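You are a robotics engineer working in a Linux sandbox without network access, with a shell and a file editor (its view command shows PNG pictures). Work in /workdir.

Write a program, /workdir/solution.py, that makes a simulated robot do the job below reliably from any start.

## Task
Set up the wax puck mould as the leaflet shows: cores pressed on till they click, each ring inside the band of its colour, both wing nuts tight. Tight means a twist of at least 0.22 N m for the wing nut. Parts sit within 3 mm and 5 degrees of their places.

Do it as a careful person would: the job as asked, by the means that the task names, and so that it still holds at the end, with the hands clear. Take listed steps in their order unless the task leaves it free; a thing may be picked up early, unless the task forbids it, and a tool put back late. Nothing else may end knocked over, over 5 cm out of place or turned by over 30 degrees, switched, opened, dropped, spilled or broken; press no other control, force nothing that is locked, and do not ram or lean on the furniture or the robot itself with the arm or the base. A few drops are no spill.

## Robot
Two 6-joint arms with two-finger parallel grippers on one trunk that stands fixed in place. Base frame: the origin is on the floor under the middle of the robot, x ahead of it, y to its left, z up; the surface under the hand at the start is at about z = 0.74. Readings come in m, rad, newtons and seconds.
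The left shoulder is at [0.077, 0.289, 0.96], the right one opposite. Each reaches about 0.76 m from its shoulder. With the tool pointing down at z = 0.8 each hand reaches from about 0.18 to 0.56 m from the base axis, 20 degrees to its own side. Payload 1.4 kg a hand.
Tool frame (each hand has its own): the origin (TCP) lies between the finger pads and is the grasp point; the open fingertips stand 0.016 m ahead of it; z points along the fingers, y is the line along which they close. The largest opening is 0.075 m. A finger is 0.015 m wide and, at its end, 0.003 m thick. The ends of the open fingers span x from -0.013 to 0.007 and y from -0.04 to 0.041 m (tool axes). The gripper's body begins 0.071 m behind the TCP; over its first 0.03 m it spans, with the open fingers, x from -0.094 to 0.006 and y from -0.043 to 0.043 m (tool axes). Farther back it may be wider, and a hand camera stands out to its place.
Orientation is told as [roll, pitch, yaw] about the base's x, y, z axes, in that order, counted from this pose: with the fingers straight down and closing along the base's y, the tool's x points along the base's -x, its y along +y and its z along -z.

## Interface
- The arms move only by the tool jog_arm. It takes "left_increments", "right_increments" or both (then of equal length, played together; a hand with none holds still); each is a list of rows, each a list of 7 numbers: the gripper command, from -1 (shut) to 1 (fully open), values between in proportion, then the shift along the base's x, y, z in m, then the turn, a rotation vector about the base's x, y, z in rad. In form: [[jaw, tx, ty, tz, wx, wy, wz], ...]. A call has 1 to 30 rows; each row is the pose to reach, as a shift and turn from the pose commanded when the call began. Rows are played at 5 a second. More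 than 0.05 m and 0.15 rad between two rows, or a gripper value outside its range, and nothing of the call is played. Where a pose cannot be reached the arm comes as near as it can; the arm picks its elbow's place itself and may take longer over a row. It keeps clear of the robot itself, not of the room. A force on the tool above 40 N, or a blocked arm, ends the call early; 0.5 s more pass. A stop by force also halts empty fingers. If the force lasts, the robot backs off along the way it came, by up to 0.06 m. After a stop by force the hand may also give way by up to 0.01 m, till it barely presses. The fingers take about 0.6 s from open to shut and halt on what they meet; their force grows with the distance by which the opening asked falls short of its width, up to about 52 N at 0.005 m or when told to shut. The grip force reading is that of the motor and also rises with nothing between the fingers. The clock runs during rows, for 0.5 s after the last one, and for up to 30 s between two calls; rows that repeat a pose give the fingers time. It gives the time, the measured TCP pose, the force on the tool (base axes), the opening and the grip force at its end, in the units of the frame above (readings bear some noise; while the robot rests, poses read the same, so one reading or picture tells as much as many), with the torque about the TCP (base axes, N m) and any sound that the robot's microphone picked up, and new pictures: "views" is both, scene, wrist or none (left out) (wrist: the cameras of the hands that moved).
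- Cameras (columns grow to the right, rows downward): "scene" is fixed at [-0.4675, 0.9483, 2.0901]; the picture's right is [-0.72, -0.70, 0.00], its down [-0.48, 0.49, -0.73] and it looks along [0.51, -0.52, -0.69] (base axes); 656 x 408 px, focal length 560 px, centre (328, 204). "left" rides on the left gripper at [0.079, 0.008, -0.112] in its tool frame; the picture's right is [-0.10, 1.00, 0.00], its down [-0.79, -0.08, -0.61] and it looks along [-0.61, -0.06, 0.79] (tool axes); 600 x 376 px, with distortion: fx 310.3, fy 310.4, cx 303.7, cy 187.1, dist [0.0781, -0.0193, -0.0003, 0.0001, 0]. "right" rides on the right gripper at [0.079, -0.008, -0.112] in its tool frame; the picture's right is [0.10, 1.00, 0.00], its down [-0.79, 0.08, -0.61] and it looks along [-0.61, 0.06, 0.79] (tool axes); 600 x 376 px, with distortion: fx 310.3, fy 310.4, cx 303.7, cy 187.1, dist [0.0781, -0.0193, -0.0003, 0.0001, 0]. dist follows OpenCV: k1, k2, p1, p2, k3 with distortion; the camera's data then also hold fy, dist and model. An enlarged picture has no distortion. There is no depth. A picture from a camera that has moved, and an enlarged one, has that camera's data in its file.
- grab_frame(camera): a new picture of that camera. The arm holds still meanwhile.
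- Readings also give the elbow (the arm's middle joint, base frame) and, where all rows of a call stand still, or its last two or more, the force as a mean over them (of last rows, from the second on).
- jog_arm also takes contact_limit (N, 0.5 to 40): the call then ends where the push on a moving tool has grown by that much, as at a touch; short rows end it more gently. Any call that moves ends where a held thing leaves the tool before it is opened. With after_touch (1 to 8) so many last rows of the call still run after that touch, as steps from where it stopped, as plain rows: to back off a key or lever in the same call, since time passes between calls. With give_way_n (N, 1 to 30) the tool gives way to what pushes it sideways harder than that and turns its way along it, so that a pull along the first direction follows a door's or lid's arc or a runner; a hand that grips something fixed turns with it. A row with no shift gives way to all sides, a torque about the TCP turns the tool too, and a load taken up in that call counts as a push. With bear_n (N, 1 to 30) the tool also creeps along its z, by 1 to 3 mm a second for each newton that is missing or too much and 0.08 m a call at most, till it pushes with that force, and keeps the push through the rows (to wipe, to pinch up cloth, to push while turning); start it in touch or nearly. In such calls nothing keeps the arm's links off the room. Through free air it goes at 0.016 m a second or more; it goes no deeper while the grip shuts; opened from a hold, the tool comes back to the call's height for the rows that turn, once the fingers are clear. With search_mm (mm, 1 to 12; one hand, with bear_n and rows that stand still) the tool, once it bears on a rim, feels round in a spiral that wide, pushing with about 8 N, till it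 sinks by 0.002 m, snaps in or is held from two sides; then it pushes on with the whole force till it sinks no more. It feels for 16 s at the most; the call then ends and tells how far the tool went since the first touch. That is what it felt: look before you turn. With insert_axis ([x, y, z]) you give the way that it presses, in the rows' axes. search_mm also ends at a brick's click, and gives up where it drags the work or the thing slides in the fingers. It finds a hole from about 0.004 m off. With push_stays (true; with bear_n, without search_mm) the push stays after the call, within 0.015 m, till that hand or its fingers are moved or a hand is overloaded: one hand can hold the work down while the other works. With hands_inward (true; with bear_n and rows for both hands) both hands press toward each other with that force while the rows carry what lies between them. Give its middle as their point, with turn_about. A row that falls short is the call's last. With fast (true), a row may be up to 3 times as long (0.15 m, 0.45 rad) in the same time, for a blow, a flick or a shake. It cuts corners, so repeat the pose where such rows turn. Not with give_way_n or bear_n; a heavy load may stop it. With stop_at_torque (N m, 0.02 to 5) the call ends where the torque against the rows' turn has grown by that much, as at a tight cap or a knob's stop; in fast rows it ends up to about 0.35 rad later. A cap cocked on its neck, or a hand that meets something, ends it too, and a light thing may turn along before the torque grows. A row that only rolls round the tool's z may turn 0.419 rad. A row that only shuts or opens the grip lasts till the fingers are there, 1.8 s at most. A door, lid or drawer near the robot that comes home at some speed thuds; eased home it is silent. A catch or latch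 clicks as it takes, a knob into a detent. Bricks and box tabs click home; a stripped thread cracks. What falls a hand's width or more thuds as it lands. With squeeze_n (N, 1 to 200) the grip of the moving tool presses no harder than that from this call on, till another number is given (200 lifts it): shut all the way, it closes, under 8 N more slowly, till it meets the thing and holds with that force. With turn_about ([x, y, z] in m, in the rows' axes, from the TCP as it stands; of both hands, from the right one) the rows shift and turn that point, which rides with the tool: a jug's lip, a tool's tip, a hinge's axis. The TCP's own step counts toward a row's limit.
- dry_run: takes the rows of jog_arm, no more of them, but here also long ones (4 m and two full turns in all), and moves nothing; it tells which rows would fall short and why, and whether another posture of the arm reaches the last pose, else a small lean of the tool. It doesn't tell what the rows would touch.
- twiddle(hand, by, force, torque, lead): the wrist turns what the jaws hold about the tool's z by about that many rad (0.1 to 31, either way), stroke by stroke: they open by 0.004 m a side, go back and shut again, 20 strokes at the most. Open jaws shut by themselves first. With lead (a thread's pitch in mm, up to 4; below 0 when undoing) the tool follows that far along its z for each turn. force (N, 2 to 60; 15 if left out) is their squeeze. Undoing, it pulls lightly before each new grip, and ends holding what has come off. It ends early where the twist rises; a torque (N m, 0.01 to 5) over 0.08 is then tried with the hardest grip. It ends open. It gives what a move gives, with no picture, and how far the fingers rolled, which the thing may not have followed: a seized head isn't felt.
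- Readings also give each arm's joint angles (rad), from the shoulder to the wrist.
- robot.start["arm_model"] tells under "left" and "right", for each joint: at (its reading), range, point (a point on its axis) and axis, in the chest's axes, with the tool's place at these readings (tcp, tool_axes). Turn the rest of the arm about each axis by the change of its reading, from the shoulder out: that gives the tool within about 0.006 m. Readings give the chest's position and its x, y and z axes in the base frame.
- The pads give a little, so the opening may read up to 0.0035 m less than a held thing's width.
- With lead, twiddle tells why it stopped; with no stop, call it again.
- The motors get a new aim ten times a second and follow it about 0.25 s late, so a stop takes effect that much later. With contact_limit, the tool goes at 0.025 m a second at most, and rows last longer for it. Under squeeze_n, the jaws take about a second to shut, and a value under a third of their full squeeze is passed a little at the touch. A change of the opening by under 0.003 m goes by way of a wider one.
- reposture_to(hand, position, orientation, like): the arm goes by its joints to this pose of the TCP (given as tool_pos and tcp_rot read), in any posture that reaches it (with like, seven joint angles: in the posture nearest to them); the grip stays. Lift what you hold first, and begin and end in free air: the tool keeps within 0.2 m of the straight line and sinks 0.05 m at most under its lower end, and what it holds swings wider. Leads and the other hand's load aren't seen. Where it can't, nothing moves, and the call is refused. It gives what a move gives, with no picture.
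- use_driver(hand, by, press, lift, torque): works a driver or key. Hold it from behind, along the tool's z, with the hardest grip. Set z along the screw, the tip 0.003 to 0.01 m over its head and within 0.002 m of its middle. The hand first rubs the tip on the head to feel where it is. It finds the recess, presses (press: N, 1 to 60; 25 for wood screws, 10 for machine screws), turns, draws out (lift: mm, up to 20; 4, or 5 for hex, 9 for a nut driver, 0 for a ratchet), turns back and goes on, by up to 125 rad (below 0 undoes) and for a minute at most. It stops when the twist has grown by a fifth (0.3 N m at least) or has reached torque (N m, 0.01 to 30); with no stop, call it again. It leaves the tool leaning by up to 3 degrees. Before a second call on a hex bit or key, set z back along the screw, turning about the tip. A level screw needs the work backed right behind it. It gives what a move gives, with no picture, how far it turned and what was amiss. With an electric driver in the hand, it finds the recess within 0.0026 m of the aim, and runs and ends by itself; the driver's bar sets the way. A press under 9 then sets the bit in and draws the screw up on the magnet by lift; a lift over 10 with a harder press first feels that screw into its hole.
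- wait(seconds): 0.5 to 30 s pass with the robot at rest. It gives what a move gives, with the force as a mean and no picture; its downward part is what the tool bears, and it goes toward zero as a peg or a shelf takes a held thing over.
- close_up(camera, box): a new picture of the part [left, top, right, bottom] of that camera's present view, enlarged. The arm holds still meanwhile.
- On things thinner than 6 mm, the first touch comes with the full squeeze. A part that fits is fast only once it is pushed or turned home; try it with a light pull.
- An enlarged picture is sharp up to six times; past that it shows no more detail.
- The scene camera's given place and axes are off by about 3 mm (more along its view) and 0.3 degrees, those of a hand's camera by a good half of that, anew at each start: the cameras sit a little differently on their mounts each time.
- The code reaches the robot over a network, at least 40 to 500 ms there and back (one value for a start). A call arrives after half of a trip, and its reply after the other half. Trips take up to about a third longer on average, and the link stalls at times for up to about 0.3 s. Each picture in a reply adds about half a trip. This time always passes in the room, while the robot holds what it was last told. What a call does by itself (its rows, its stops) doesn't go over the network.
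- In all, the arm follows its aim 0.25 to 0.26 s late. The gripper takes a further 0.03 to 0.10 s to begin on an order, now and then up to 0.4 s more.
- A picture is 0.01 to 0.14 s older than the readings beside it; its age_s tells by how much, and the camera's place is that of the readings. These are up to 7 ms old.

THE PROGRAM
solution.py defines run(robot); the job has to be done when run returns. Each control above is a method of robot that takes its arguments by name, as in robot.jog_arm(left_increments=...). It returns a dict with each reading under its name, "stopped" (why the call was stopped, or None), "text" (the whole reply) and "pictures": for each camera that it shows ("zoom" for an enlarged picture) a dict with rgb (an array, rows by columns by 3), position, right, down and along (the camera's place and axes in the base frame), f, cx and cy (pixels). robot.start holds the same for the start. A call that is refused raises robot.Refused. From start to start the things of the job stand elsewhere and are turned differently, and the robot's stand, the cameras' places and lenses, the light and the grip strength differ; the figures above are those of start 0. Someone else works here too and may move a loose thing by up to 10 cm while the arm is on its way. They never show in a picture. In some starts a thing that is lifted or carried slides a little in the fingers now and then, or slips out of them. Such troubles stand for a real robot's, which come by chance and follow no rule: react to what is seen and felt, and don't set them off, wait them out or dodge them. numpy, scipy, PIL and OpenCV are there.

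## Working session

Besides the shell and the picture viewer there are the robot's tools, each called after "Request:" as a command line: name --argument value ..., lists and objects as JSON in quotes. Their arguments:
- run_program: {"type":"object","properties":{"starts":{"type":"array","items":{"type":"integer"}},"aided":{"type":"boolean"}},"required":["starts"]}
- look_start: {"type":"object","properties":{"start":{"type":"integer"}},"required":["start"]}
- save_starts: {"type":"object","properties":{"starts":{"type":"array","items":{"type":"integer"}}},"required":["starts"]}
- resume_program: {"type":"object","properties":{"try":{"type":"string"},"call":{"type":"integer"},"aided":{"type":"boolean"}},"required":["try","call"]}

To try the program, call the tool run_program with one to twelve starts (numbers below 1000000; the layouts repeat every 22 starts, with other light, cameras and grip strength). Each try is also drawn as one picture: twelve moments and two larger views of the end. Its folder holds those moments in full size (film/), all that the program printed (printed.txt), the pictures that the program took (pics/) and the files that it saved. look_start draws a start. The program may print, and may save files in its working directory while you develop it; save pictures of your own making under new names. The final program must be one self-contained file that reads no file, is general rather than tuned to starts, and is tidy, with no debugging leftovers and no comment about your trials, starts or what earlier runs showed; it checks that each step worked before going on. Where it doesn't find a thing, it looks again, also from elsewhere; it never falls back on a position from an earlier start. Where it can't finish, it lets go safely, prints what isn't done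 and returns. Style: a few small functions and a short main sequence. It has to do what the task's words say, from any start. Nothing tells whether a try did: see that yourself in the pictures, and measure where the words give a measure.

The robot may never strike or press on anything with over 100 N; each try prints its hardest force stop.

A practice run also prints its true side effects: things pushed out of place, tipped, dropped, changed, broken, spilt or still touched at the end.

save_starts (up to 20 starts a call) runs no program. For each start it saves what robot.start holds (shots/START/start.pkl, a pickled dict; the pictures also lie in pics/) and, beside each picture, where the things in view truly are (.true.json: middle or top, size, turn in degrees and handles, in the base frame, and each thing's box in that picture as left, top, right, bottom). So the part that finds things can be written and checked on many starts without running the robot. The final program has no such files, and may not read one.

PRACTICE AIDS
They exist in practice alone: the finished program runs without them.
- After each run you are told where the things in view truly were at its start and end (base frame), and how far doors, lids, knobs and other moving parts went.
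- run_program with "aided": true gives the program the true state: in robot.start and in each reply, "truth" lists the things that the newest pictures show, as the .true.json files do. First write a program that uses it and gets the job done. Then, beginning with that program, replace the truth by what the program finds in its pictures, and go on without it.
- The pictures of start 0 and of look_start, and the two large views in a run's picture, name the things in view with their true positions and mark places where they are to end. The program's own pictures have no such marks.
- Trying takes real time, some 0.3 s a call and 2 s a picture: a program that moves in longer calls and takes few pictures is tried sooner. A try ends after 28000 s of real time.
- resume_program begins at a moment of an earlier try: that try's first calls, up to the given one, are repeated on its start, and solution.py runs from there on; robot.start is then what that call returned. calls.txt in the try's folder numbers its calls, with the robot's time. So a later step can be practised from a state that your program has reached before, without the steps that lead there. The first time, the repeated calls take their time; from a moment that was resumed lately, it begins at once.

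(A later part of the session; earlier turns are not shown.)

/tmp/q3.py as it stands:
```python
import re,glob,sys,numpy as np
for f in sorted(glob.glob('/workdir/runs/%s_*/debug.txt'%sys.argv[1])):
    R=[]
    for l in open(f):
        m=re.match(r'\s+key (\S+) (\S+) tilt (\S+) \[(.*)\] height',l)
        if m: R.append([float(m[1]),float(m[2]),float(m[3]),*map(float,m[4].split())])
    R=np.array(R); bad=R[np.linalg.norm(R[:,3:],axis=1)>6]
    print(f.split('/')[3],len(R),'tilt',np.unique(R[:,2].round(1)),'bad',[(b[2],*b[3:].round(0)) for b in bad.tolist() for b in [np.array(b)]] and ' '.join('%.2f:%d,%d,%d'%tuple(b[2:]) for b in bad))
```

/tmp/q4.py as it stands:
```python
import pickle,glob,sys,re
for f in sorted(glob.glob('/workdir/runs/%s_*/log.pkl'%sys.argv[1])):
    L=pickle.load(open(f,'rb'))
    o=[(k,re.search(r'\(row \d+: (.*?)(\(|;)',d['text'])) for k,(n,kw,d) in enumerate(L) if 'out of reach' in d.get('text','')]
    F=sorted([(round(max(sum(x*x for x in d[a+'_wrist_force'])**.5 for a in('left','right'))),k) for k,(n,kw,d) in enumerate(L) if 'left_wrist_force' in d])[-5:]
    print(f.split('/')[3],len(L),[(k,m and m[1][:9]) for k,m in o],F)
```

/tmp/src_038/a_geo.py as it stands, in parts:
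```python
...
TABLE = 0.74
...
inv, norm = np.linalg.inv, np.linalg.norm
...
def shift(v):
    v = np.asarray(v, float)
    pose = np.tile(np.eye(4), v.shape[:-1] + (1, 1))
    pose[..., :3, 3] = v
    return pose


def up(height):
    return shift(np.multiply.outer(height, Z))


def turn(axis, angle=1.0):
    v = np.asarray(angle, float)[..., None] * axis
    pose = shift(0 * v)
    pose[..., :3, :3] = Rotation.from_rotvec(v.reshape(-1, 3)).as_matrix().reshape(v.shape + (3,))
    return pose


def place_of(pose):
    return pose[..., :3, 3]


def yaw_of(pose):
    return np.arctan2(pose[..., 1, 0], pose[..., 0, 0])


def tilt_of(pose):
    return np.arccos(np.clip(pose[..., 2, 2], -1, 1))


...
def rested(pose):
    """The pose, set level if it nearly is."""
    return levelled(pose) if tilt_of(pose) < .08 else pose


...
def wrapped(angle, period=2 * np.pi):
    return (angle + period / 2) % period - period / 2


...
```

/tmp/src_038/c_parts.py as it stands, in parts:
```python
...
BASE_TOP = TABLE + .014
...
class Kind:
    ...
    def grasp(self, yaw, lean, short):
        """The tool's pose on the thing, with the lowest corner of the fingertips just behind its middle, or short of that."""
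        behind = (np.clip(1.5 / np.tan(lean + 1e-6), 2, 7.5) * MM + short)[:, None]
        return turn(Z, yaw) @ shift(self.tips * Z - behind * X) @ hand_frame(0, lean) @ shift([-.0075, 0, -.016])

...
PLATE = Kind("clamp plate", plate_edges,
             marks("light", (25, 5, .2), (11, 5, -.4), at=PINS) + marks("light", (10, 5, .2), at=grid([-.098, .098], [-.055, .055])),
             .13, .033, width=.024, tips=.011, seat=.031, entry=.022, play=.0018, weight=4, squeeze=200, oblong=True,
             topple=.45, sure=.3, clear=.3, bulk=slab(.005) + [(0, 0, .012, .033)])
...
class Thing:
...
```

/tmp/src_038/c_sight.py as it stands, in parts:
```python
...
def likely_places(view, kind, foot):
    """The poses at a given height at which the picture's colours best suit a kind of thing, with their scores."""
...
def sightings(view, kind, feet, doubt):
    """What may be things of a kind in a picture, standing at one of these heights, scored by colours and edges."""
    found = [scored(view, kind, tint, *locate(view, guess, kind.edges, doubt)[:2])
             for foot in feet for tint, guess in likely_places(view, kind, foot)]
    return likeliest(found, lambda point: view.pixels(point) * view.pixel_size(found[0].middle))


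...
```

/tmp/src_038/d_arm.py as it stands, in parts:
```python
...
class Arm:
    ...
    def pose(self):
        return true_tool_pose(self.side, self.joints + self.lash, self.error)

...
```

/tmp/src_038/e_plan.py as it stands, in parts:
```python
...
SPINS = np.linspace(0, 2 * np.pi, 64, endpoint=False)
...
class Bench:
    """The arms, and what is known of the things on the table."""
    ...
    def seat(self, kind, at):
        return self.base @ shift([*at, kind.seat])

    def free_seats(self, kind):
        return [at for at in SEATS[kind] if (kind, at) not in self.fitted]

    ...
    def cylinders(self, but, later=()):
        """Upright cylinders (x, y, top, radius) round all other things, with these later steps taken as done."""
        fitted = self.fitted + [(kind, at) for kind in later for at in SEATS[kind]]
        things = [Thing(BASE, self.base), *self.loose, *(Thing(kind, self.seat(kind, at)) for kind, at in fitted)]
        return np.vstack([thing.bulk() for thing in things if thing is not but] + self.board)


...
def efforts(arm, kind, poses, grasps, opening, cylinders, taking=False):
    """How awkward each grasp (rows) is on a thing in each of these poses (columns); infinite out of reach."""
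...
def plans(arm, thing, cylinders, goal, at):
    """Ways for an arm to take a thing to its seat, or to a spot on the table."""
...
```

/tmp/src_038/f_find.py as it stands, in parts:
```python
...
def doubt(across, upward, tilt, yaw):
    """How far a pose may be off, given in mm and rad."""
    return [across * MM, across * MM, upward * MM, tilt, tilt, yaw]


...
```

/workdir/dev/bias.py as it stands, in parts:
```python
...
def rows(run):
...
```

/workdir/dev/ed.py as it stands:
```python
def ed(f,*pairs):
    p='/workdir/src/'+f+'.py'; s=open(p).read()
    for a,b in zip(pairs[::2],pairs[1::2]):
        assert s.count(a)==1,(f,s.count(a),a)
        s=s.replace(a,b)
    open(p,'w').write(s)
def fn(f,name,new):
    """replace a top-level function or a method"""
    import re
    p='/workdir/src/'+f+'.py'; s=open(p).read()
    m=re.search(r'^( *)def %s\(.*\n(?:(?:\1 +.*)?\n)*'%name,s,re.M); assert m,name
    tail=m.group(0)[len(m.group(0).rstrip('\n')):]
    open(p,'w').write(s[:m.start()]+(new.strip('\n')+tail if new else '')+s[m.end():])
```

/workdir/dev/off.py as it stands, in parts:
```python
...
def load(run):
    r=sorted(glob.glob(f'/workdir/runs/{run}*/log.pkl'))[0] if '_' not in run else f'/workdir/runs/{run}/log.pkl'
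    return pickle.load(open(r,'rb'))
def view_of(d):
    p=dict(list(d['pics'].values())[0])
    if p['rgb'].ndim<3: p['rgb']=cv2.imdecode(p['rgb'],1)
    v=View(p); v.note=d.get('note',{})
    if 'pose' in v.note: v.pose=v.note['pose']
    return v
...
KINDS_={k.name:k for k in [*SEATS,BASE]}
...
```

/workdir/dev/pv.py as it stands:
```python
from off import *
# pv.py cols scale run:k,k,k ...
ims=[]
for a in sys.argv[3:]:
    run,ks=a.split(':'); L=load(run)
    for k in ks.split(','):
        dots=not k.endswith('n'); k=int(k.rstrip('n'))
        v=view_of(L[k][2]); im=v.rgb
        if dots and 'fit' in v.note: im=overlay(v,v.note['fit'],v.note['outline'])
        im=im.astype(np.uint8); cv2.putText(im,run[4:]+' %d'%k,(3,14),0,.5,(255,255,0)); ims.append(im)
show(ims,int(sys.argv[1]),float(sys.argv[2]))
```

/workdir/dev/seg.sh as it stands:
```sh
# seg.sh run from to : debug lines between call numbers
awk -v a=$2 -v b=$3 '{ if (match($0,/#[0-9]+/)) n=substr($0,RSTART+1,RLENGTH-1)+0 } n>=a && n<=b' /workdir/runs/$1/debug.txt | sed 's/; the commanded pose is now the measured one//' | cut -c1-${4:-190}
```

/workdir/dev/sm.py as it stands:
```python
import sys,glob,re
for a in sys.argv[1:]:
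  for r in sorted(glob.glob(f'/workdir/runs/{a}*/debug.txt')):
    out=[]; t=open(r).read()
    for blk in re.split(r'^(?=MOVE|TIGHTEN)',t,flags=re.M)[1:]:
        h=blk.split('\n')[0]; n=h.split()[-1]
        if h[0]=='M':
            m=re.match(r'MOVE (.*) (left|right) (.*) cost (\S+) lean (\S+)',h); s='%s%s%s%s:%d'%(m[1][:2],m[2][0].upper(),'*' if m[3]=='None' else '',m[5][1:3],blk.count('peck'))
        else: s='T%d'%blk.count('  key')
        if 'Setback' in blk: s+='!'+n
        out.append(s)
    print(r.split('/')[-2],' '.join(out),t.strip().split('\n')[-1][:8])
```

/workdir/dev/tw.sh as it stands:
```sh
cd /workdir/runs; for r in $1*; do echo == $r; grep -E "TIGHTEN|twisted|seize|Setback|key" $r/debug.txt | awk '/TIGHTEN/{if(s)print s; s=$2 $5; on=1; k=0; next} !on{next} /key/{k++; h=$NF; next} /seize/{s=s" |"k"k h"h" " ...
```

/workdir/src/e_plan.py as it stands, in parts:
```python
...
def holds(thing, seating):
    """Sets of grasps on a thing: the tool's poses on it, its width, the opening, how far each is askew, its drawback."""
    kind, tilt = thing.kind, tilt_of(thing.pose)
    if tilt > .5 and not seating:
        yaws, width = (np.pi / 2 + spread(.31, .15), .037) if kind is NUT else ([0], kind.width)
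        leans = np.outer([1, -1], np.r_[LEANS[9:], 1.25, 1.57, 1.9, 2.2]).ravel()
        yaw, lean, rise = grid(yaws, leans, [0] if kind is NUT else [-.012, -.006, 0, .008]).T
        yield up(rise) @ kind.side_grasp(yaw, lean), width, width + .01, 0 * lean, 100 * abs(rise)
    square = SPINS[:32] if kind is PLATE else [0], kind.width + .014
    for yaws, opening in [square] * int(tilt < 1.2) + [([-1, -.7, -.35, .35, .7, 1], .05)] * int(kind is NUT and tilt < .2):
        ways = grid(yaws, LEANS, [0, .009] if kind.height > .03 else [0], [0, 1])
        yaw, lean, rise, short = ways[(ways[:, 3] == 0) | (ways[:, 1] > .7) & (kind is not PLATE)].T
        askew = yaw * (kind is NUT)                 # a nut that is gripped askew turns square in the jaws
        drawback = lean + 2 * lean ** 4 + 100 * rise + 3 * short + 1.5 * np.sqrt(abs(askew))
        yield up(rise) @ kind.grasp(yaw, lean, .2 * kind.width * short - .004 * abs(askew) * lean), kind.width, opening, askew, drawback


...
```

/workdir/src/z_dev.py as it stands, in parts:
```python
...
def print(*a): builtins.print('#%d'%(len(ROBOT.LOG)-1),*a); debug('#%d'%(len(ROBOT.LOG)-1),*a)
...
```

```bash
cd /workdir/dev; python3 sm.py 038; python3 /tmp/q3.py 038; python3 /tmp/q4.py 038; sh tw.sh 038 | sed 's/\.\.\.*/../g' | cut -c1-260
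```

```text
038_start220 diR.5:3 diL.4:1 diL.4:1 diL.2:1 coR.8:1 coR.7:1 coR.2:2 coR.0:1 orL.7:4 orL.4:6 teR.4:1 teL.4:3 clR.5:1 waR.4:1 waR.0:1 wiL.2:1 wiR.0:2 T13 T13 T0 cpu 102 
038_start225 wiR*.8:0 diL.7:2 diL.5:1 diL.4:1 diL.3:1 coL.7:0 coR*.8:0 coR.7:3 coR.5:1 coR.4:1 coR.2:1 orL.7:1 orL.3:3 teL.9:0!#304 teR.9:1 teL.5:2 clR.7:11 waL.4:1 waR.3:1 wiL.4:3 wiR.3:5 T14 T13 T0 cpu 226 
038_start226 diL.7:2 diR.6:1 diL.5:1 diR.4:2 coR.6:1 coR.3:1 coR.4:1 coR.2:1 orL*.2:0 orL.5:2 orR.4:3 teL.7:1 teR.6:1 clR.4:1 waR.6:1 waR.2:2 wiL.7:2 wiR.2:1 T13 T13 T0 cpu 114 
038_start230 diR.5:1 diL.2:1 diR.3:2 diR.0:1 coR.4:1 coR.4:1 coR.0:1 coR.0:1 orL.6:1 orL.4:2 teR.7:9 teL.2:3 clR.4:1 waL.8:1 waR.0:1 wiR.0:1 wiR.2:1 T13 T13 T0 cpu 99 3
038_start233 waR*.6:0 diR.5:1 diL.4:1 diL.4:2 diL.0:1 coR.4:3 coR.3:2 coR.2:2 coR.0:2 orL.6:0!#276 orL.6:2 orL.2:3 teL.5:4 teL.4:3 clR.3:2 waR.0:1 waL.2:1 wiR.4:3 wiR.0:4 T13 T13 T0 cpu 131 
038_start234 diL.4:3 diL.3:1 diL.0:1 diL.0:1 coL.1:1 coR.5:1 coL.4:1 coR.3:1 orL.7:2 orL.6:4 teL.4:4 teL.2:2 clR.5:1 waR.2:1 waL.2:1 wiL.7:1 wiR.2:8 T13 T13 T0 cpu 108 
038_start235 diL.7:1 diL.4:2 diL.4:1 diL.2:1 coR.5:1 coL.4:1 coR.3:1 coL.2:1 orR.5:3 orL.2:3 teL.5:3 teL.4:6 clR.4:2 waR.4:3 waL.3:1 wiR.7:3 wiR.4:3 T13 T13 T0 cpu 113 
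038_start237 diL.0:1 diL.0:0!#84 diL.0:1 diL.0:1!#145 diL.0:1 coR.7:3 coR.4:1 coL.3:1 coL.0:1 orL.7:4 orL.2:3 teL.7:3 teL.4:3 clL.7:1 waL.4:1 waR.4:0!#458 waR.4:3 wiL.1:1 wiR.4:7 T13 T13 T0 cpu 154 
038_start238 diL.3:1 diL.2:1 diL.1:1 diL.0:1 coR.5:1 coL.4:1 coR.3:2 coL.2:1 orL.6:3 orL.2:3 teL.4:3 teL.1:3 clR.5:0!#328 clR.5:8 waR.3:1 waL.0:1 wiL.2:1 wiR.3:2 T13 T13 T0 cpu 976 
038_start239 diR.7:1 diR.5:1 diL.7:1 diR.4:1 coR.7:0 coR*.8:0 coR.8:0 coR*.7:0 coR*.9:0 coR.4:1 coR.3:1 coR.0:1 coR.0:1 orL.7:2 orR.3:4 teR.8:2 teL.8:3 clR.7:2 waR.4:1 waR.2:1 wiR.6:1 wiR.4:2 T14 T13 T0 cpu 185 
038_start241 diL.5:1 diL.3:1 diL.4:2 diL.0:1 coL.6:2 coR.4:1 coR.2:1 coR.0:1 orL.6:1 orL.2:1 teL.5:4 teL.4:1 clR.5:1 waR.7:3 waR.0:1 wiL.0:1 wiR.0:1 T13 T13 T0 cpu 97 3
038_start220 26 tilt [0.  0.2] bad []
038_start225 27 tilt [0.  0.1 0.2] bad 0.03:-2,0,-6
038_start226 26 tilt [0.  0.1 0.3] bad []
038_start230 26 tilt [0.  0.1] bad []
038_start233 26 tilt [0.] bad []
038_start234 26 tilt [0.  0.2] bad []
038_start235 26 tilt [0.  0.1 0.2 0.3] bad 0.00:-2,1,-6 0.00:-2,1,-5 0.00:-2,1,-5 0.11:-1,-1,-6
038_start237 26 tilt [0.] bad []
038_start238 26 tilt [0.  0.2] bad []
038_start239 27 tilt [0.  0.1 0.2] bad []
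038_start241 26 tilt [0.] bad []
038_start220 732 [] [(4, 524), (4, 555), (5, 184), (5, 249), (5, 284)]
038_start225 864 [] [(5, 375), (5, 377), (5, 564), (5, 565), (5, 785)]
038_start226 817 [] [(4, 658), (4, 691), (5, 554), (5, 569), (5, 604)]
038_start230 701 [] [(4, 597), (4, 616), (4, 647), (5, 157), (7, 218)]
038_start233 822 [] [(5, 267), (5, 345), (5, 427), (5, 480), (5, 658)]
038_start234 767 [] [(5, 183), (5, 264), (5, 378), (5, 484), (5, 489)]
038_start235 812 [] [(4, 808), (5, 140), (5, 359), (5, 365), (5, 525)]
038_start237 840 [] [(5, 79), (5, 209), (5, 234), (5, 257), (5, 430)]
038_start238 750 [] [(5, 200), (5, 292), (5, 386), (5, 692), (6, 375)]
038_start239 820 [] [(5, 414), (5, 519), (5, 591), (5, 595), (5, 787)]
038_start241 693 [] [(4, 609), (5, 71), (5, 161), (5, 671), (8, 162)]
== 038_start220
(.098,#481 |13k h-.2 H.42/.0 .25 .48 -.17
(-.098,#580 |11k h.4 T.07/.. |1k h-.2 T.07/.. |1k h-.8 T.00/.0 .37 .54.
(.098,#711 |0k h-.8 H.42/.0 .31 .27 .26 .39 .51 .1
== 038_start225
(.098,#575 |13k h.5 H.49/.0 .29 .29 .42 .37 .41 .35 .43 .38 .36 .43 .2 |1k h1.1 H.56/.0 .2 .26 .38 .43 .41 .5 .13
(-.098,#704 |11k h.3 T.42/.. |1k h-.3 T.42/.. |1k h-1.3 H.42/.0 .29 .28 .34 .38 .36 .34 .32 .36 .45 .24
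(.098,#840 |0k h-1.3 H.56/.0 .22 .24 .31 .38 .42 .46 .21
== 038_start226
(.098,#516 |9k h.2 T.70/.. .1. |1k h-.6 T.70/.. |1k h-1.2 T.70/.. |1k h-1.7 T.70/.0 .15 .28 .32 .34 .34 .37 .39 .32. |1k h-1.9 T.70/.0 .38 .4 .43 .41 .52.
(-.098,#676 |12k h-.0 T.28/.. |1k h-1.4 H.35/.0 .3 .36 .39 .42 .56 .11
(.098,#800 |0k h-1.4 T.70/.0 .45.
== 038_start230
(.098,#452 |13k h-.3 T.00/.0 .44 .5.
(-.098,#548 |11k h.3 T.28/.. |1k h-.9 T.28/.. |1k h-1.1 T.00/.0 .32 .33 .32 .37 .37 .43 .35 .59.
(.098,#685 |0k h-1.1 T.00/.0 .48.
== 038_start233
(.098,#540 |12k h-.0 T.21/.. .15. |1k h-.8 T.21/.0 .38 .69.
(-.098,#661 |11k h.5 T.14/.. |1k h-.5 T.14/.. .13 .13 .16 .18 .34. |1k h-.6 T.14/.0 .27 .4 .41 .37 .42 .47 .1
(.098,#802 |0k h-.6 T.21/.0 .56.
== 038_start234
(.098,#499 |12k h.2 T.21/.. |1k h.1 T.14/.0 .51.
(-.098,#620 |12k h-.7 T.35/.. |1k h-1.3 T.00/.1 .37 .29 .34 .38 .42 .39 .47.
(.098,#748 |0k h-1.3 T.14/.0 .36 .51.
== 038_start235
(.098,#488 |12k h.4 T.28/.. |1k h-.1 T.28/.0 .35 .32 .4 .43 .33 .42 .43 .47.
(-.098,#620 |9k h.3 T.49/.. |1k h.4 T.49/.. |1k h-.6 T.49/.. |1k h-.8 T.49/.. |1k h-1.2 H.56/.0 .2 .34 .3 .37 .37 .39 .43 .49 .14
(.098,#790 |0k h-1.2 T.28/.0 .41 .42 .53.
== 038_start237
(.098,#591 |12k h-.1 T.21/.. |1k h-.4 T.00/.0 .41 .51.
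(-.098,#713 |12k h.3 T.00/.0 .17 .12 .12 .17 .16 .23. |1k h-.5 T.00/.0 .33 .43 .47 .33
(.098,#823 |0k h-.5 T.00/.0 .46.
== 038_start238
(.098,#496 |13k h-.3 T.00/.0 .39 .5.
(-.098,#602 |11k h.2 T.42/.. |1k h-.4 T.42/.0 .11.. .1. |1k h-.9 T.42/.0 .3 .34 .37 .39 .43 .38 .43 .4 .45 .1
(.098,#733 |0k h-.9 T.00/.0 .38 .55.
== 038_start239
(.098,#529 |12k h.5 T.42/.. |1k h-.9 H.49/.0 .28 .42 .26 .3 .35 .33 .38 .39 .39 .18 |1k h.2 H.49/.0 .24 .13 .26 .36 .47.
(-.098,#673 |12k h-.1 T.21/.. |1k h-.4 T.00/.0 .33 .33 .37 .42 .44 .43 .4 .42 .45.
(.098,#798 |0k h-.4 H.49/.0 .21 .23 .28 .3 .27 .68.
== 038_start241
(.098,#445 |13k h.1 T.21/.0 .32 .32 .38 .44 .4 .47.
(-.098,#554 |12k h-.1 T.07/.. |1k h-1.1 T.00/.0 .39 .41 .49.
(.098,#673 |0k h-1.1 T.21/.0 .35 .43 .48.
```

```bash
cd /workdir/dev; sh seg.sh 038_start225 298 385 150 | grep -v "^clamp\|^washer\|^wing"; echo; sh seg.sh 038_start237 85 215 170 | grep -v "^clamp\|^washer\|^wing\|^core\|^orange\|^teal"
```

```text
  #303 see mould 0.70 [-0.5 -0.   0.7  1.6  2.5 -0.7]
  #304 see orange ring 0.82 [-1.   0.5  0.5  3.7  1.3 -0.4]
  seated [ 0.449  0.568 -0.321] 0.002
MOVE teal ring left (-0.041, 0.04) cost 11.6 lean 0.91 [0.694 0.019 0.738] #304
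  #306 see teal ring 0.79 [ 0.1  2.1  4.6  0.8 -3.5 -0.9]
  #311 see teal ring 0.78 [ 0.7  0.6  0.6  4.9 -1.4  0.3]
  grasp miss [0.146 1.169 1.685]
#312 Setback: the teal ring is not in the hand
teal ring [(0.79, [0.721, -0.005, 0.738]), (0.74, [0.388, -0.03, 0.738])]
#340 Setback: a part or its place is out of reach
teal ring [(0.66, [0.72, -0.008, 0.739]), (0.58, [0.388, -0.034, 0.738])]
MOVE teal ring right (-0.041, 0.04) cost 66.6 lean 0.98 [ 0.72  -0.008  0.739] #366
  #368 see teal ring 0.88 [ 1.2  4.7  4.1 -2.8 -2.6  0.2]
  #376 see teal ring 0.70 [ -0.3   2.    0.1   5.4 -16.8   1.8]
  grasp miss [ 0.479  2.42  -2.776]
  #378 see teal ring 0.75 [ -0.1  -0.7   0.3  11.9 -16.9   0.7]
  #381 see teal ring 0.74 [-0.2  0.5 -0.7 -3.5 -0.5 -1. ]
  #382 see mould 0.70 [-4.9  2.1  0.6 -4.4  8.   6.7]
  peck 0 [-0.8 -0.   0. ] [-3.3 -0.1 -7.5]
  pressed [-0.163 -0.463 -0.416 -6.804  1.835 -5.563]

  #86 see disc 0.93 [-1.5 -0.3  1.8 12.5  6.2 -3.1]
  #90 see disc 0.97 [-0.1 -0.7  0.7 14.   6.7 -3.7]
  grasp miss [ 2.249 -1.194  2.339]
  #93 see disc 0.93 [-0.6  0.5 -0.1 13.4  5.8 -5.2]
  grasp miss [ 0.904  0.186 -0.935]
  #95 see disc 0.94 [ 0.  -0.7 -0.2  2.1 -1.8 -0.1]
  #97 stopped: stopped in row 9 (left hand): the held thing left the tool
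#97 Setback: stopped in row 9 (left hand): the held thing left the tool
disc [(0.74, [0.409, 0.401, 0.753]), (0.68, [0.373, 0.527, 0.758])]
MOVE disc left (-0.041, 0.04) cost 0.0 lean 0.00 [0.373 0.527 0.758] #125
  #127 see disc 0.99 [-1.5  0.7  2.3 15.6  2.  -3. ]
  #131 see disc 0.96 [-0.7  0.1  0.3 13.5  2.3  0.9]
  grasp miss [0.393 0.471 1.515]
  #133 see disc 0.93 [-0.5 -0.7  1.  -4.  -1.4 -0.5]
  #136 see disc 0.95 [ 0.5  0.1 -0.2  1.8  2.7 -0.1]
  #137 see mould 0.61 [-3.3  0.5  0.   2.7 -0.   0.2]
  peck 0 [-0.8 -0.   0. ] [-1.6 -0.2 -7.1]
  pressed [-0.578 -0.011  0.496  2.49   0.667  3.991]
  #144 see mould 0.68 [-1.   0.5  0.6 -0.6  1.3  1.1]
  #145 see disc 0.98 [-1.4  0.2  0.9 -1.  -1.2  0.8]
  seated [-0.385 -0.189  0.242] 0.003
MOVE disc left (-0.041, -0.04) cost 0.0 lean 0.00 [0.409 0.401 0.753] #145
  #147 see disc 0.98 [-4.8 -1.1  5.9 10.6 -0.4 -2.6]
  #151 see disc 0.94 [-0.3 -0.9  0.3  8.5  3.7 -1.9]
  grasp miss [-0.604 -0.632  0.346]
  #153 see disc 0.95 [-1.  -0.7  0.   1.   0.4  0.9]
  #156 see disc 0.95 [ 0.6  0.  -0.3  1.5  2.7 -0. ]
  #157 see mould 0.73 [ 1.5 -1.  -0.5 -2.9 -1.3 -1. ]
  peck 0 [-0.8  0.   0. ] [-1.6 -1.4 -9.6]
  pressed [-1.285 -0.892  0.089  3.194  8.815 -0.691]
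  #164 see mould 0.79 [-0.9 -0.5  0.7 -0.7  0.5 -0.1]
  #165 see disc 0.99 [-1.6 -0.5  1.  -2.4 -2.8  2. ]
  seated [-0.618  0.077  0.252] 0.004
#165 Setback: no loose disc is in sight
disc [(0.72, [0.363, 0.593, 0.76])]
MOVE disc left (0.041, -0.04) cost 0.2 lean 0.00 [0.363 0.593 0.76 ] #192
  #194 see disc 0.88 [-2.  -0.8  0.9 20.   6.2 -0.5]
  #200 see disc 0.93 [-1.  -0.   0.2 15.8  4.3 -2.7]
  grasp miss [1.274 0.748 0.747]
  #202 see disc 0.91 [-0.4 -1.   0.3  0.3 -1.7  0. ]
  #205 see disc 0.97 [ 1.3 -0.5 -0.5  5.9 -2.2  0.2]
  #206 see mould 0.77 [-2.3 -4.  -0.2 -1.1  0.9 -1. ]
  peck 0 [-0.8  0.1  0. ] [-1.7  0.7 -9.4]
  pressed [-1.277 -0.848 -0.34  -1.939 -0.088 -5.639]
  #213 see mould 0.88 [-1.1  0.4  0.6 -1.2  0.4  1.2]
  #214 see disc 0.93 [-1.6  0.5  0.9 -0.7 -0.8 -0.6]
  seated [-0.499  0.18   0.307] 0.001
MOVE core right (0.041, -0.04) cost 1.9 lean 0.77 [ 0.68  -0.086  0.742] #214
```

```bash
cd /workdir/dev; grep -n "MOVE core" ../runs/038_start239/debug.txt | head -7;  awk '/MOVE core/{n++} n>=1&&n<=6' ../runs/038_start239/debug.txt | cut -c1-130 | head -40; grep "^core" ../runs/038_start239/debug.txt; echo; grep "^core" ../runs/038_start225/debug.txt; awk '/MOVE core/{n++} n>=1&&n<=2' ../runs/038_start225/debug.txt | cut -c1-130; echo; grep "^clamp" ../runs/038_start238/debug.txt; sh seg.sh 038_start238 328 372 130 | grep -v "^wash\|^wing"
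```

```text
86:MOVE core right (0.041, -0.04) cost 2.5 lean 0.77 [ 0.657 -0.043  0.738] #157
88:MOVE core right None cost 9.6 lean 0.84 [ 0.674 -0.03   0.766] #159
90:MOVE core right (0.041, -0.04) cost 3.4 lean 0.84 [ 0.658 -0.04   0.74 ] #161
92:MOVE core right None cost 8.0 lean 0.77 [ 0.678 -0.04   0.767] #163
103:MOVE core right None cost 5.6 lean 0.98 [ 0.403 -0.384  0.747] #193
110:MOVE core right (0.041, -0.04) cost 0.6 lean 0.42 [0.301 0.153 0.742] #212
123:MOVE core right (-0.041, -0.04) cost 0.5 lean 0.35 [ 0.367 -0.163  0.74 ] #236
MOVE core right (0.041, -0.04) cost 2.5 lean 0.77 [ 0.657 -0.043  0.738] #157
  #159 see core 0.85 [   17.6    13.3    27.4   911.3 -1303.7   -51.9]
MOVE core right None cost 9.6 lean 0.84 [ 0.674 -0.03   0.766] #159
  #161 see core 1.00 [  -15.9   -10.    -25.3  1271.2  1546.8 -1810.6]
MOVE core right (0.041, -0.04) cost 3.4 lean 0.84 [ 0.658 -0.04   0.74 ] #161
  #163 see core 0.83 [   19.8    -0.2    26.8   203.1 -1651.8  -198.6]
MOVE core right None cost 8.0 lean 0.77 [ 0.678 -0.04   0.767] #163
  #165 see core 0.65 [    1.9     1.     -2.3 -2459.6    -6.7  -156.7]
  #169 see core 0.49 [ 2.3  0.4  3.1  0.4 -2.3 35. ]
  grasp miss [ 4.239 -1.397 -1.524]
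  #176 see core 0.50 [ 1.3  2.3  1.4  0.5 -1.7 55.7]
  grasp miss [ 1.844  2.681 -1.472]
  #183 see core 0.48 [ 0.6  1.   0.5  0.   0.  43.9]
  grasp miss [ 1.417  1.077 -1.606]
  #185 see core 0.61 [  5.3   2.1   2.3 -12.7  16.2  -7.1]
  #188 see core 0.53 [  2.4   3.8  -3.8 -40.  -10.  -14.4]
  #193 see core 0.79 [  13.    35.7    7.3 1463.1 -526.4   32.6]
MOVE core right None cost 5.6 lean 0.98 [ 0.403 -0.384  0.747] #193
  #195 see core 1.00 [   0.1    1.4   -0.3 -245.3 -921.3  -13.1]
  #201 see core 0.95 [ 0.3 -0.6  0.  -8.3  2.7  1.1]
  grasp miss [0.038 0.16  0.42 ]
  #203 see core 0.98 [ 0.6 -0.7 -0.2 -1.8  1.2  1.1]
  #207 see core 0.92 [  1.5  -0.3  -0.7 -20.3   4.9   0.3]
  #212 see core 0.98 [ 0.9  2.5  1.8  6.9  6.6 -1.8]
MOVE core right (0.041, -0.04) cost 0.6 lean 0.42 [0.301 0.153 0.742] #212
  #214 see core 1.00 [-1.8 -0.2  0.3 15.1  3.3 -3.4]
  #222 see core 1.00 [ 1.4 -0.4 -0.7 12.8  4.9 -3.3]
  grasp miss [ 0.579 -0.872 -0.416]
  #224 see core 1.00 [ 0.5  0.1  1.1  4.9 -2.9 -0. ]
  #227 see core 0.99 [ 0.3  0.3 -0.2 -3.6  6.  -0. ]
  #228 see mould 0.80 [-0.3  1.6 -0.   1.6 -1.4  0.2]
  peck 0 [-0.8 -0.   0. ] [-0.7 -0.1 -9.3]
  #231 heard snap
  pressed [ 0.719 -0.162 -0.53   4.002  3.605 -2.339]
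  #235 see mould 0.85 [ 0.  -0.6  0.8 -0.7 -1.2 -0.3]
  #236 see core 1.00 [  0.   -0.7   0.8   3.7 -11.5   0.4]
  seated [-0.049 -0.002 -0.019] 0.011
core [(0.9, [0.657, -0.043, 0.738]), (0.88, [0.367, -0.163, 0.74]), (0.84, [0.292, -0.258, 0.739]), (0.69, [0.302, -0.437, 0.741])]

core [(0.91, [0.33, -0.254, 0.745]), (0.82, [0.492, -0.297, 0.743]), (0.8, [0.514, -0.42, 0.743]), (0.78, [0.561, -0.444, 0.743])]
MOVE core left (0.041, -0.04) cost 1.4 lean 0.70 [ 0.33  -0.254  0.745] #161
  #163 see core 0.79 [    5.8   -16.8    22.3 -1441.3  -407.3   152. ]
MOVE core right None cost 3.7 lean 0.84 [ 0.336 -0.271  0.767] #163
  #168 see core 1.00 [ -11.9   17.1  -23.2 1404.6  462.9 -120.5]

clamp plate [(0.71, [0.597, -0.157, 0.737])]
clamp plate [(0.17, [0.618, -0.228, 0.739])]
  #328 see teal ring 0.86 [-0.7 -0.4  0.4 -0.8 -3.   1. ]
  seated [-0.375 -0.238 -0.418] 0.002
MOVE clamp plate right (0, 0) cost 1.2 lean 0.56 [ 0.597 -0.157  0.737] #328
  #331 see mould 0.73 [ 0.1  0.6 -0.   5.2 -1.2 -2.4]
  #334 see clamp plate 0.20 [  7.5   4.8   4.8  -4.3  -4.8 151.7]
#334 Setback: the clamp plate is not where it was
clamp plate [(0.17, [0.618, -0.228, 0.739])]
MOVE clamp plate right (0, 0) cost 1.2 lean 0.56 [ 0.618 -0.228  0.739] #361
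  #363 see mould 0.74 [-0.2  0.1  0.2  1.7  0.9  2.4]
  #365 see clamp plate 0.54 [  0.2   1.8  -0.5 -13.5  -5.1  -2.1]
  #369 see clamp plate 0.61 [ -0.5  -0.    0.1 -14.7  -3.7  -1.1]
  grasp miss [-0.22   0.311 -0.171]
  #371 see clamp plate 0.59 [-0.7 -0.7  0.  -1.8  2.9 -1.9]
```

```bash
cd /workdir/dev; python3 pv.py 3 0.8 038_start239:159,161,163 038_start225:163,306,311
```

```text
(no output)
```

View /tmp/a.png

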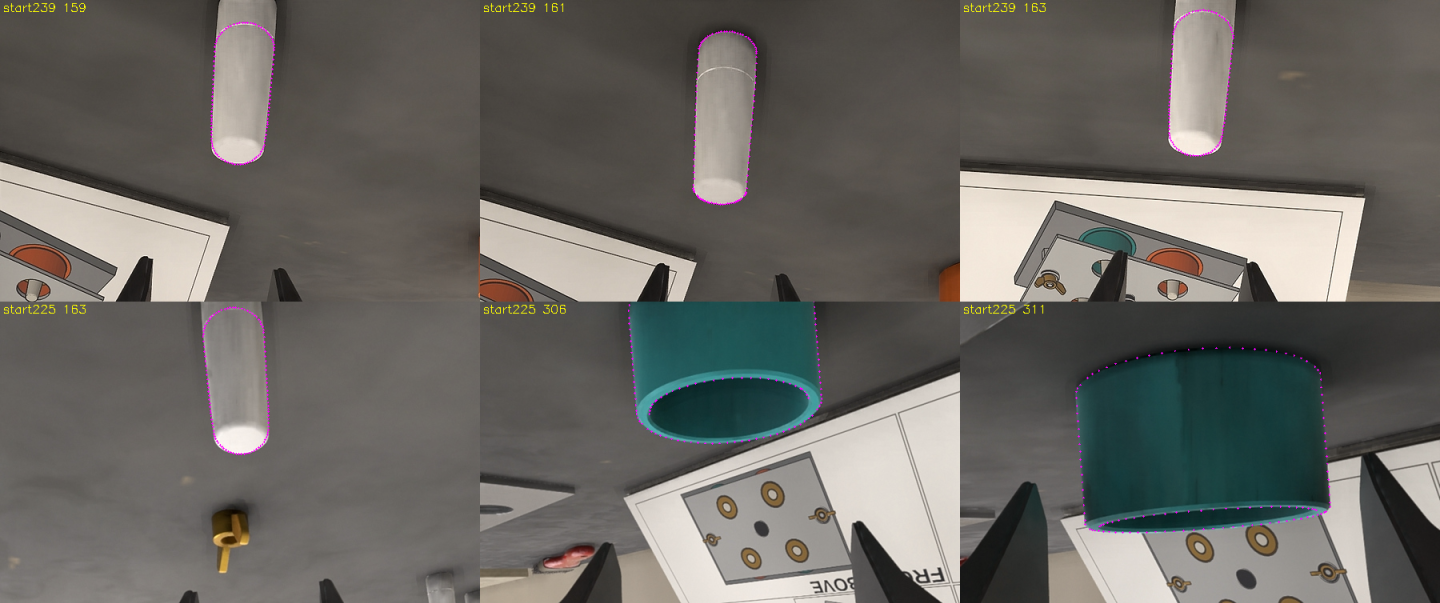

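```bash
cd /workdir/dev; cat pl.py | head -30; cat > /tmp/q7.py <<'E'
import sys; sys.path.insert(0,'/workdir/dev')
from off import *
import off
off.debug=lambda *a:0
class R: pass
def bench_at(run,k):
    L=load(run); st=pickle.loads(L[k][2]['note']['state']); r=R()
    r.start={**L[0][2],'pictures':{c:{**p,'rgb':cv2.imdecode(p['rgb'],1)} for c,p in L[0][2]['pics'].items()}}
    b=Bench(r)
    for a,s in zip(b.arms,st['arms']): vars(a).update(s)
    b.base,b.board,b.loose,b.fitted=st['base'],st['board'],[Thing(KINDS_[n],p) for n,p in st['loose']],[(KINDS_[n],at) for n,at in st['fitted']]
    return b,L
def desc(p):
    if not np.isfinite(p.cost): return 'inf'
    c=place_of(p.grasp@shift([.0075,0,.016]))*1000
    return '%s %.1f lean %.2f corner %s yaw %.2f'%(p.arm.name,p.cost,p.lean,c.round(0),yaw_of(p.start))
if __name__=='__main__':
    b,L=bench_at('038_start225',304)
    t=[t for t in b.loose if t.kind.name=='teal ring' and t.pose[0,3]>.6][0]
    for at in b.free_seats(t.kind):
        print(at,[desc(p) for a in b.arms for p in plans(a,t,b.cylinders(t),b.seat(t.kind,at),at)])
    print('self',[desc(p) for a in b.arms for p in plans(a,t,b.cylinders(t),t.pose,None)])
    b.fitted=[]
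    print('self0',[desc(p) for a in b.arms for p in plans(a,t,b.cylinders(t),t.pose,None)])
    for k in range(307,315):
        d=L[k][2]
        if 'left_tool_pos' in d: print(k,d['left_tool_pos'],d['left_tcp_rot'],d['left_finger_gap'],d['left_wrist_force'])
E
cp /tmp/q7.py ba.py; python3 ba.py; grep -h "MOVE .* ring" ../runs/03[5678]_*/debug.txt | awk '{for(i=1;i<NF;i++) if($i=="cost" && $(i+1)>4) print}' | cut -c1-110
```

```text
from off import *
import json,types,os
def layout(k):
    S=pickle.load(open(f'/workdir/shots/{k}/start.pkl','rb')); T=[]
    for f in sorted(glob.glob(f'/workdir/shots/{k}/pics/*.true.json'))[::-1]:
        for t in json.load(open(f))['things']:
            if not any(u['centre']==t['centre'] for u in T):
                im=S['pictures'][f.split('_')[-1].split('.')[0]]['rgb']; b=t.get('box',[0,0,9,9]); t['rb']=np.subtract(*im[max(b[1],0):b[3],max(b[0],0):b[2]].reshape(-1,3).mean(0)[[0,2]]/np.median(im,(0,1))[[0,2]]); T.append(t)
    b=Bench(types.SimpleNamespace(start=S))
    N={'stamp disc':DISC,'mould core':CORE,'clamp plate':PLATE,'thick washer':WASHER,'wing nut':NUT,'mould base':BASE}
    rings=sorted([t for t in T if t['name']=='mould ring'],key=lambda t:-t['rb'])
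    for t in T:
        kind=N.get(t['name']) or (RINGS['orange' if rings.index(t)<2 else 'teal'] if t in rings else None)
        if kind is None: continue
        P=shift([float(os.environ.get('DX',0)),0,0])@shift([*t['centre'][:2],kind.foot])@turn(Z,np.radians(t['yaw']))
        if kind is BASE: b.base=P
        else: b.loose.append(Thing(kind,P))
        if kind is DISC: b.board.append([*place_of(P),.045])
    return b
def one(k):
    b=layout(k); out=[]; t0=time.time()
    for t in b.loose:
        if shut_in(b,t):
            p=best_plan(b,t,b.cylinders(t),free_spots(b,t)[0]); out.append('ASIDE %s %.1f/%d'%(t.kind.name,p.cost,round(np.degrees(np.pi-tilt_of(p.grasp))))); t.pose=p.end
    for kind in SEATS:
        for it in range(9):
            if not b.free_seats(kind) or not any(t.kind is kind for t in b.loose): break
            try: p=next_move(b,kind)
            except Failed as e: out.append(str(e)); break
            if p.arm is None: out.append('NONE '+kind.name); break
(0.041, -0.04) ['left 12.8 lean 0.91 corner [-13.   0.  20.] yaw -0.74', 'right 22.3 lean 0.91 corner [-13.   0.  20.] yaw 0.54']
(-0.041, 0.04) ['left 11.6 lean 0.91 corner [-13.   0.  20.] yaw -0.74', 'right 20.6 lean 0.91 corner [-13.   0.  20.] yaw 0.54']
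self ['left 16.2 lean 0.91 corner [-13.   0.  20.] yaw -0.74', 'right 112.4 lean 0.98 corner [-13.   0.  20.] yaw 0.73']
self0 ['left 15.3 lean 0.91 corner [-13.   0.  20.] yaw -0.25', 'right 111.9 lean 0.98 corner [-13.   0.  20.] yaw 0.54']
307 [0.6815, 0.0465, 0.7995] [-0.117, -0.908, -0.627] 0.0703 [0.9, -1.1, 0.6]
308 [0.6804, 0.044, 0.7786] [-0.115, -0.901, -0.635] 0.0703 [-0.7, 0.8, -0.1]
309 [0.6799, 0.0432, 0.7779] [-0.117, -0.901, -0.635] 0.0703 [-1.1, 0.1, 1.1]
310 [0.6797, 0.0424, 0.7745] [-0.11, -0.892, -0.642] 0.0703 [-1.5, 0.5, 0.7]
312 [0.68, 0.0425, 0.7718] [-0.105, -0.893, -0.648] 0.0 [-0.4, 0.6, 0.2]
313 [0.6799, 0.0424, 0.7719] [-0.105, -0.893, -0.648] 0.0278 [0.3, 0.9, -0.1]
314 [0.2129, 0.4766, 0.9936] [-0.056, -0.072, 0.854] 0.0278 [0.6, 1.0, -0.1]
MOVE orange ring right (-0.041, -0.04) cost 4.4 lean 0.91 [0.382 0.224 0.739] #256
MOVE teal ring left (0.041, -0.04) cost 7.7 lean 0.98 [0.708 0.216 0.739] #312
MOVE orange ring right (-0.041, -0.04) cost 4.3 lean 0.91 [0.387 0.222 0.742] #308
MOVE teal ring left (0.041, -0.04) cost 7.7 lean 0.98 [0.712 0.215 0.741] #369
MOVE teal ring left (-0.041, 0.04) cost 4.7 lean 0.91 [0.743 0.226 0.742] #419
MOVE orange ring right (-0.041, -0.04) cost 4.6 lean 0.91 [0.386 0.225 0.739] #279
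MOVE teal ring left (0.041, -0.04) cost 8.0 lean 0.98 [0.712 0.215 0.739] #329
MOVE teal ring left (0.041, -0.04) cost 7.6 lean 0.98 [0.709 0.218 0.741] #289
MOVE orange ring right (-0.041, -0.04) cost 4.2 lean 0.91 [0.385 0.223 0.741] #243
MOVE teal ring left (0.041, -0.04) cost 8.1 lean 0.98 [0.709 0.217 0.741] #294
MOVE teal ring right (0.041, -0.04) cost 6.8 lean 0.98 [ 0.685 -0.008  0.753] #344
MOVE orange ring right (-0.041, -0.04) cost 5.1 lean 0.84 [0.678 0.003 0.737] #261
MOVE orange ring right (0.041, 0.04) cost 4.6 lean 0.84 [ 0.666 -0.011  0.739] #291
MOVE orange ring left (0.041, 0.04) cost 4.4 lean 0.91 [0.508 0.292 0.758] #294
MOVE teal ring left (-0.041, 0.04) cost 11.6 lean 0.91 [0.694 0.019 0.738] #304
MOVE teal ring right (-0.041, 0.04) cost 66.6 lean 0.98 [ 0.72  -0.008  0.739] #366
MOVE teal ring right (-0.041, 0.04) cost 4.2 lean 0.84 [ 0.717 -0.199  0.739] #351
```

```bash
cd /workdir/dev; cat > sg.py <<'E'
from off import *
for f in sorted(glob.glob('/workdir/runs/%s_*/log.pkl'%sys.argv[1])):
    L=pickle.load(open(f,'rb'))
    for k,(n,kw,d) in enumerate(L[:-2]):
        nt=d.get('note',{}); n2,kw2,d2=L[k+1]
        if 'fit' in nt and 'squeeze_n' in kw2:
            a=nt['arm']; rows=kw2.get(a+'_increments')
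            if not rows or rows[0][0]>-1: continue
            kind=KINDS_[nt['kind']]; T=nt['tool']; lean=np.pi-tilt_of(T)
            F=shift(place_of(nt['fit']))@turn(Z,np.arctan2(T[1,2],T[0,2]))
            c=place_of(inv(F)@T@shift([.0075,0,.016]))*1000
            if lean>.65 and c[0]<-2-.12*kind.width*1000 and tilt_of(nt['fit'])<.3:
                print(f.split('/')[3],k,kind.name,'%.2f'%lean,c.round(1),'roll %.3f'%T[2,1],d2[a+'_finger_gap'],d2[a+'_grip_force'])
E
python3 sg.py '03[0-9]'
```

```text
031_start21 472 washer 0.76 [-5.   2.  -0.5] roll 0.003 0.021 26.9
031_start21 571 washer 0.76 [-6.   1.7 -1.3] roll 0.003 0.0208 27.3
033_start27 324 teal ring 0.91 [-13.2  -2.7  18.6] roll 0.001 0.0538 27.2
035_start33 434 washer 0.69 [-6.5 -1.1 -0.8] roll -0.003 0.0207 29.3
035_start55 466 washer 0.75 [-6.5  0.4 -0.8] roll 0.002 0.0206 28.9
035_start55 522 washer 0.69 [-6.6 -0.8 -0.8] roll -0.003 0.0207 28.6
036_start23 422 washer 0.69 [-5.  -0.5 -0.7] roll 0.001 0.0208 25.8
036_start45 777 wing nut 0.88 [-4.5  0.4 -1.7] roll -0.020 0.0147 32.9
036_start99 133 disc 0.84 [-11.1   0.6   1.1] roll 0.212 0.0 18.0
038_start225 311 teal ring 0.90 [-13.2  -1.2  18.4] roll 0.001 0.0 31.0
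038_start225 376 teal ring 0.98 [-13.7  -2.4  13.7] roll -0.001 0.0534 27.0
038_start226 468 wing nut 0.69 [-5.4 -0.4 -0.8] roll 0.000 0.0147 33.3
```

```bash
cd /workdir/dev; cat > /tmp/q8.py <<'E'
import sys; sys.path.insert(0,'/workdir/dev')
from ba import *
for run,k in (('038_start225',304),):
    b,L=bench_at(run,k)
    t=[t for t in b.loose if t.kind.name=='teal ring' and t.pose[0,3]>.6][0]; kind=t.kind
    t.pose=rested(L[306][2]['note']['fit']); print(place_of(t.pose)*1000)
    starts=t.pose@turn(Z,SPINS); cyl=b.cylinders(t)
    for a in b.arms:
      a.tried=[]
      for rise in (0,.009,.014):
        for short in (0,.3,.6,1):
            lean=np.array([.7,.77,.84,.91,.98,1.05])
            g=up(rise)@kind.grasp(0,lean,.2*kind.width*short)
            c=efforts(a,kind,starts,g,.07,cyl,True)
            print(a.name,rise,short,c.min(1).round(1),wrapped(yaw_of(starts[c.argmin(1)])).round(1))
E
python3 /tmp/q8.py
```

```text
[694.04  20.95 742.23]
left 0 0 [ inf  inf  inf 21.5 59.6  inf] [-0.7 -0.7 -0.7 -0.3 -0.4 -0.7]
left 0 0.3 [ inf  inf  inf 11.8 54.1  inf] [-0.7 -0.7 -0.7 -0.3 -0.8 -0.7]
left 0 0.6 [ inf  inf  inf 11.6 27.4  inf] [-0.7 -0.7 -0.7 -0.5 -0.8 -0.7]
left 0 1 [ inf  inf  inf 11.3 11.   inf] [-0.7 -0.7 -0.7 -0.5 -0.8 -0.7]
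left 0.009 0 [ inf  inf  inf 21.5 15.4  inf] [-0.7 -0.7 -0.7 -0.3 -0.7 -0.7]
left 0.009 0.3 [ inf  inf  inf  6.4 15.1  inf] [-0.7 -0.7 -0.7 -0.6 -0.7 -0.7]
left 0.009 0.6 [ inf  inf  inf  3.7 15.   inf] [-0.7 -0.7 -0.7 -0.6 -0.7 -0.7]
left 0.009 1 [ inf  inf  inf  3.5 11.   inf] [-0.7 -0.7 -0.7 -0.7 -0.8 -0.7]
left 0.014 0 [ inf  inf  inf 21.5  6.7  inf] [-0.7 -0.7 -0.7 -0.3 -0.7 -0.7]
left 0.014 0.3 [ inf  inf  inf 11.8  5.   inf] [-0.7 -0.7 -0.7 -0.3 -0.7 -0.7]
left 0.014 0.6 [inf inf inf 3.7 4.8 inf] [-0.7 -0.7 -0.7 -0.6 -0.7 -0.7]
left 0.014 1 [inf inf inf 2.  4.7 inf] [-0.7 -0.7 -0.7 -0.7 -0.7 -0.7]
right 0 0 [ inf  inf  inf  inf 66.5  inf] [-0.7 -0.7 -0.7 -0.7  0.4 -0.7]
right 0 0.3 [ inf  inf  inf  inf 66.2  inf] [-0.7 -0.7 -0.7 -0.7  0.4 -0.7]
right 0 0.6 [ inf  inf  inf  inf 60.6  inf] [-0.7 -0.7 -0.7 -0.7  0.7 -0.7]
right 0 1 [ inf  inf  inf  inf 60.2  inf] [-0.7 -0.7 -0.7 -0.7  0.7 -0.7]
right 0.009 0 [ inf  inf  inf  inf 66.5  inf] [-0.7 -0.7 -0.7 -0.7  0.4 -0.7]
right 0.009 0.3 [ inf  inf  inf  inf 29.1  inf] [-0.7 -0.7 -0.7 -0.7  0.2 -0.7]
right 0.009 0.6 [ inf  inf  inf  inf 23.9  inf] [-0.7 -0.7 -0.7 -0.7  0.7 -0.7]
right 0.009 1 [ inf  inf  inf  inf 23.5  inf] [-0.7 -0.7 -0.7 -0.7  0.7 -0.7]
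right 0.014 0 [ inf  inf  inf  inf 66.5  inf] [-0.7 -0.7 -0.7 -0.7  0.4 -0.7]
right 0.014 0.3 [ inf  inf  inf  inf 14.6  inf] [-0.7 -0.7 -0.7 -0.7  0.2 -0.7]
right 0.014 0.6 [inf inf inf inf 12. inf] [-0.7 -0.7 -0.7 -0.7  0.7 -0.7]
right 0.014 1 [inf inf inf inf 7.5 inf] [-0.7 -0.7 -0.7 -0.7  0.7 -0.7]
```

```bash
cd /workdir/dev; python3 - <<'E'
from ed import *
ed('e_plan',"[0, .009] if kind.height > .03 else [0], [0, 1])","[0, .009] if kind.height > .03 else [0], [0, .5, 1])")
E
cat > /tmp/q9.py <<'E'
import sys; sys.path.insert(0,'/workdir/dev')
from ba import *
L=load('038_start238')
V=[(k,view_of(L[k][2])) for k in range(335,362) if 'pics' in L[k][2]]
kind=PLATE
blob = replace(kind, marks=[(tint, radius, 0, weight, at) for tint, radius, _, weight, at in kind.marks])
for k,v in V:
    print(k,[(round(t.score,2),t.pose[:2,3].round(2).tolist()) for t in sightings(v,kind,[TABLE],doubt(2,5,.01,.07))],[[(round(float(s),2),p[:2,3].round(2).tolist()) for s,p in likely_places(v,blob,BASE_TOP+l)] for l in (.009,)])
E
python3 /tmp/q9.py; grep -l "^clamp plate \[.*, 0\.[0-9]*)" ../runs/*/debug.txt; grep -h "^clamp plate" ../runs/03*/debug.txt | sed 's/clamp plate \[(\([0-9.]*\),.*/\1/' | sort -n | head -12 | tr '\n' ' '; grep -h -B3 "left the tool" ../runs/0[23]*/debug.txt | grep -o "see [a-z ]*" | sort | uniq -c
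```

```text
337 [] [[(0.85, [0.69, -0.08]), (0.78, [0.65, 0.15])]]
338 [] [[(0.64, [0.82, 0.35]), (0.63, [0.79, 0.44])]]
340 [] [[(0.72, [0.52, -0.12]), (0.7, [0.51, -0.09])]]
341 [] [[(0.41, [0.49, 0.24])]]
343 [] [[(0.55, [0.45, 0.1]), (0.53, [0.5, 0.1])]]
344 [] [[(0.48, [0.48, 0.31]), (0.47, [0.48, 0.19])]]
346 [] [[]]
347 [] [[]]
350 [(np.float64(0.17), [0.62, -0.23])] [[(0.9, [0.61, -0.31]), (0.88, [0.6, -0.22])]]
351 [(np.float64(0.15), [0.62, -0.23])] [[(0.83, [0.6, -0.15]), (0.77, [0.6, -0.23])]]
353 [(np.float64(0.17), [0.62, -0.23])] [[(0.94, [0.61, -0.31]), (0.86, [0.6, -0.22])]]
354 [(np.float64(0.13), [0.62, -0.23])] [[(0.78, [0.6, -0.23]), (0.72, [0.5, -0.08])]]
356 [] [[]]
357 [] [[(0.5, [0.48, -0.08]), (0.46, [0.44, 0.01])]]
359 [] [[]]
360 [] [[]]
0.15 0.15 0.15 0.17 0.17 0.17 0.17 0.21 0.21 0.21 0.21 0.23       4 see core 
     37 see disc 
      3 see mould 
      2 see orange ring 
      3 see stud 
      2 see teal ring 
      7 see washer 
    171 see wing nut 
```

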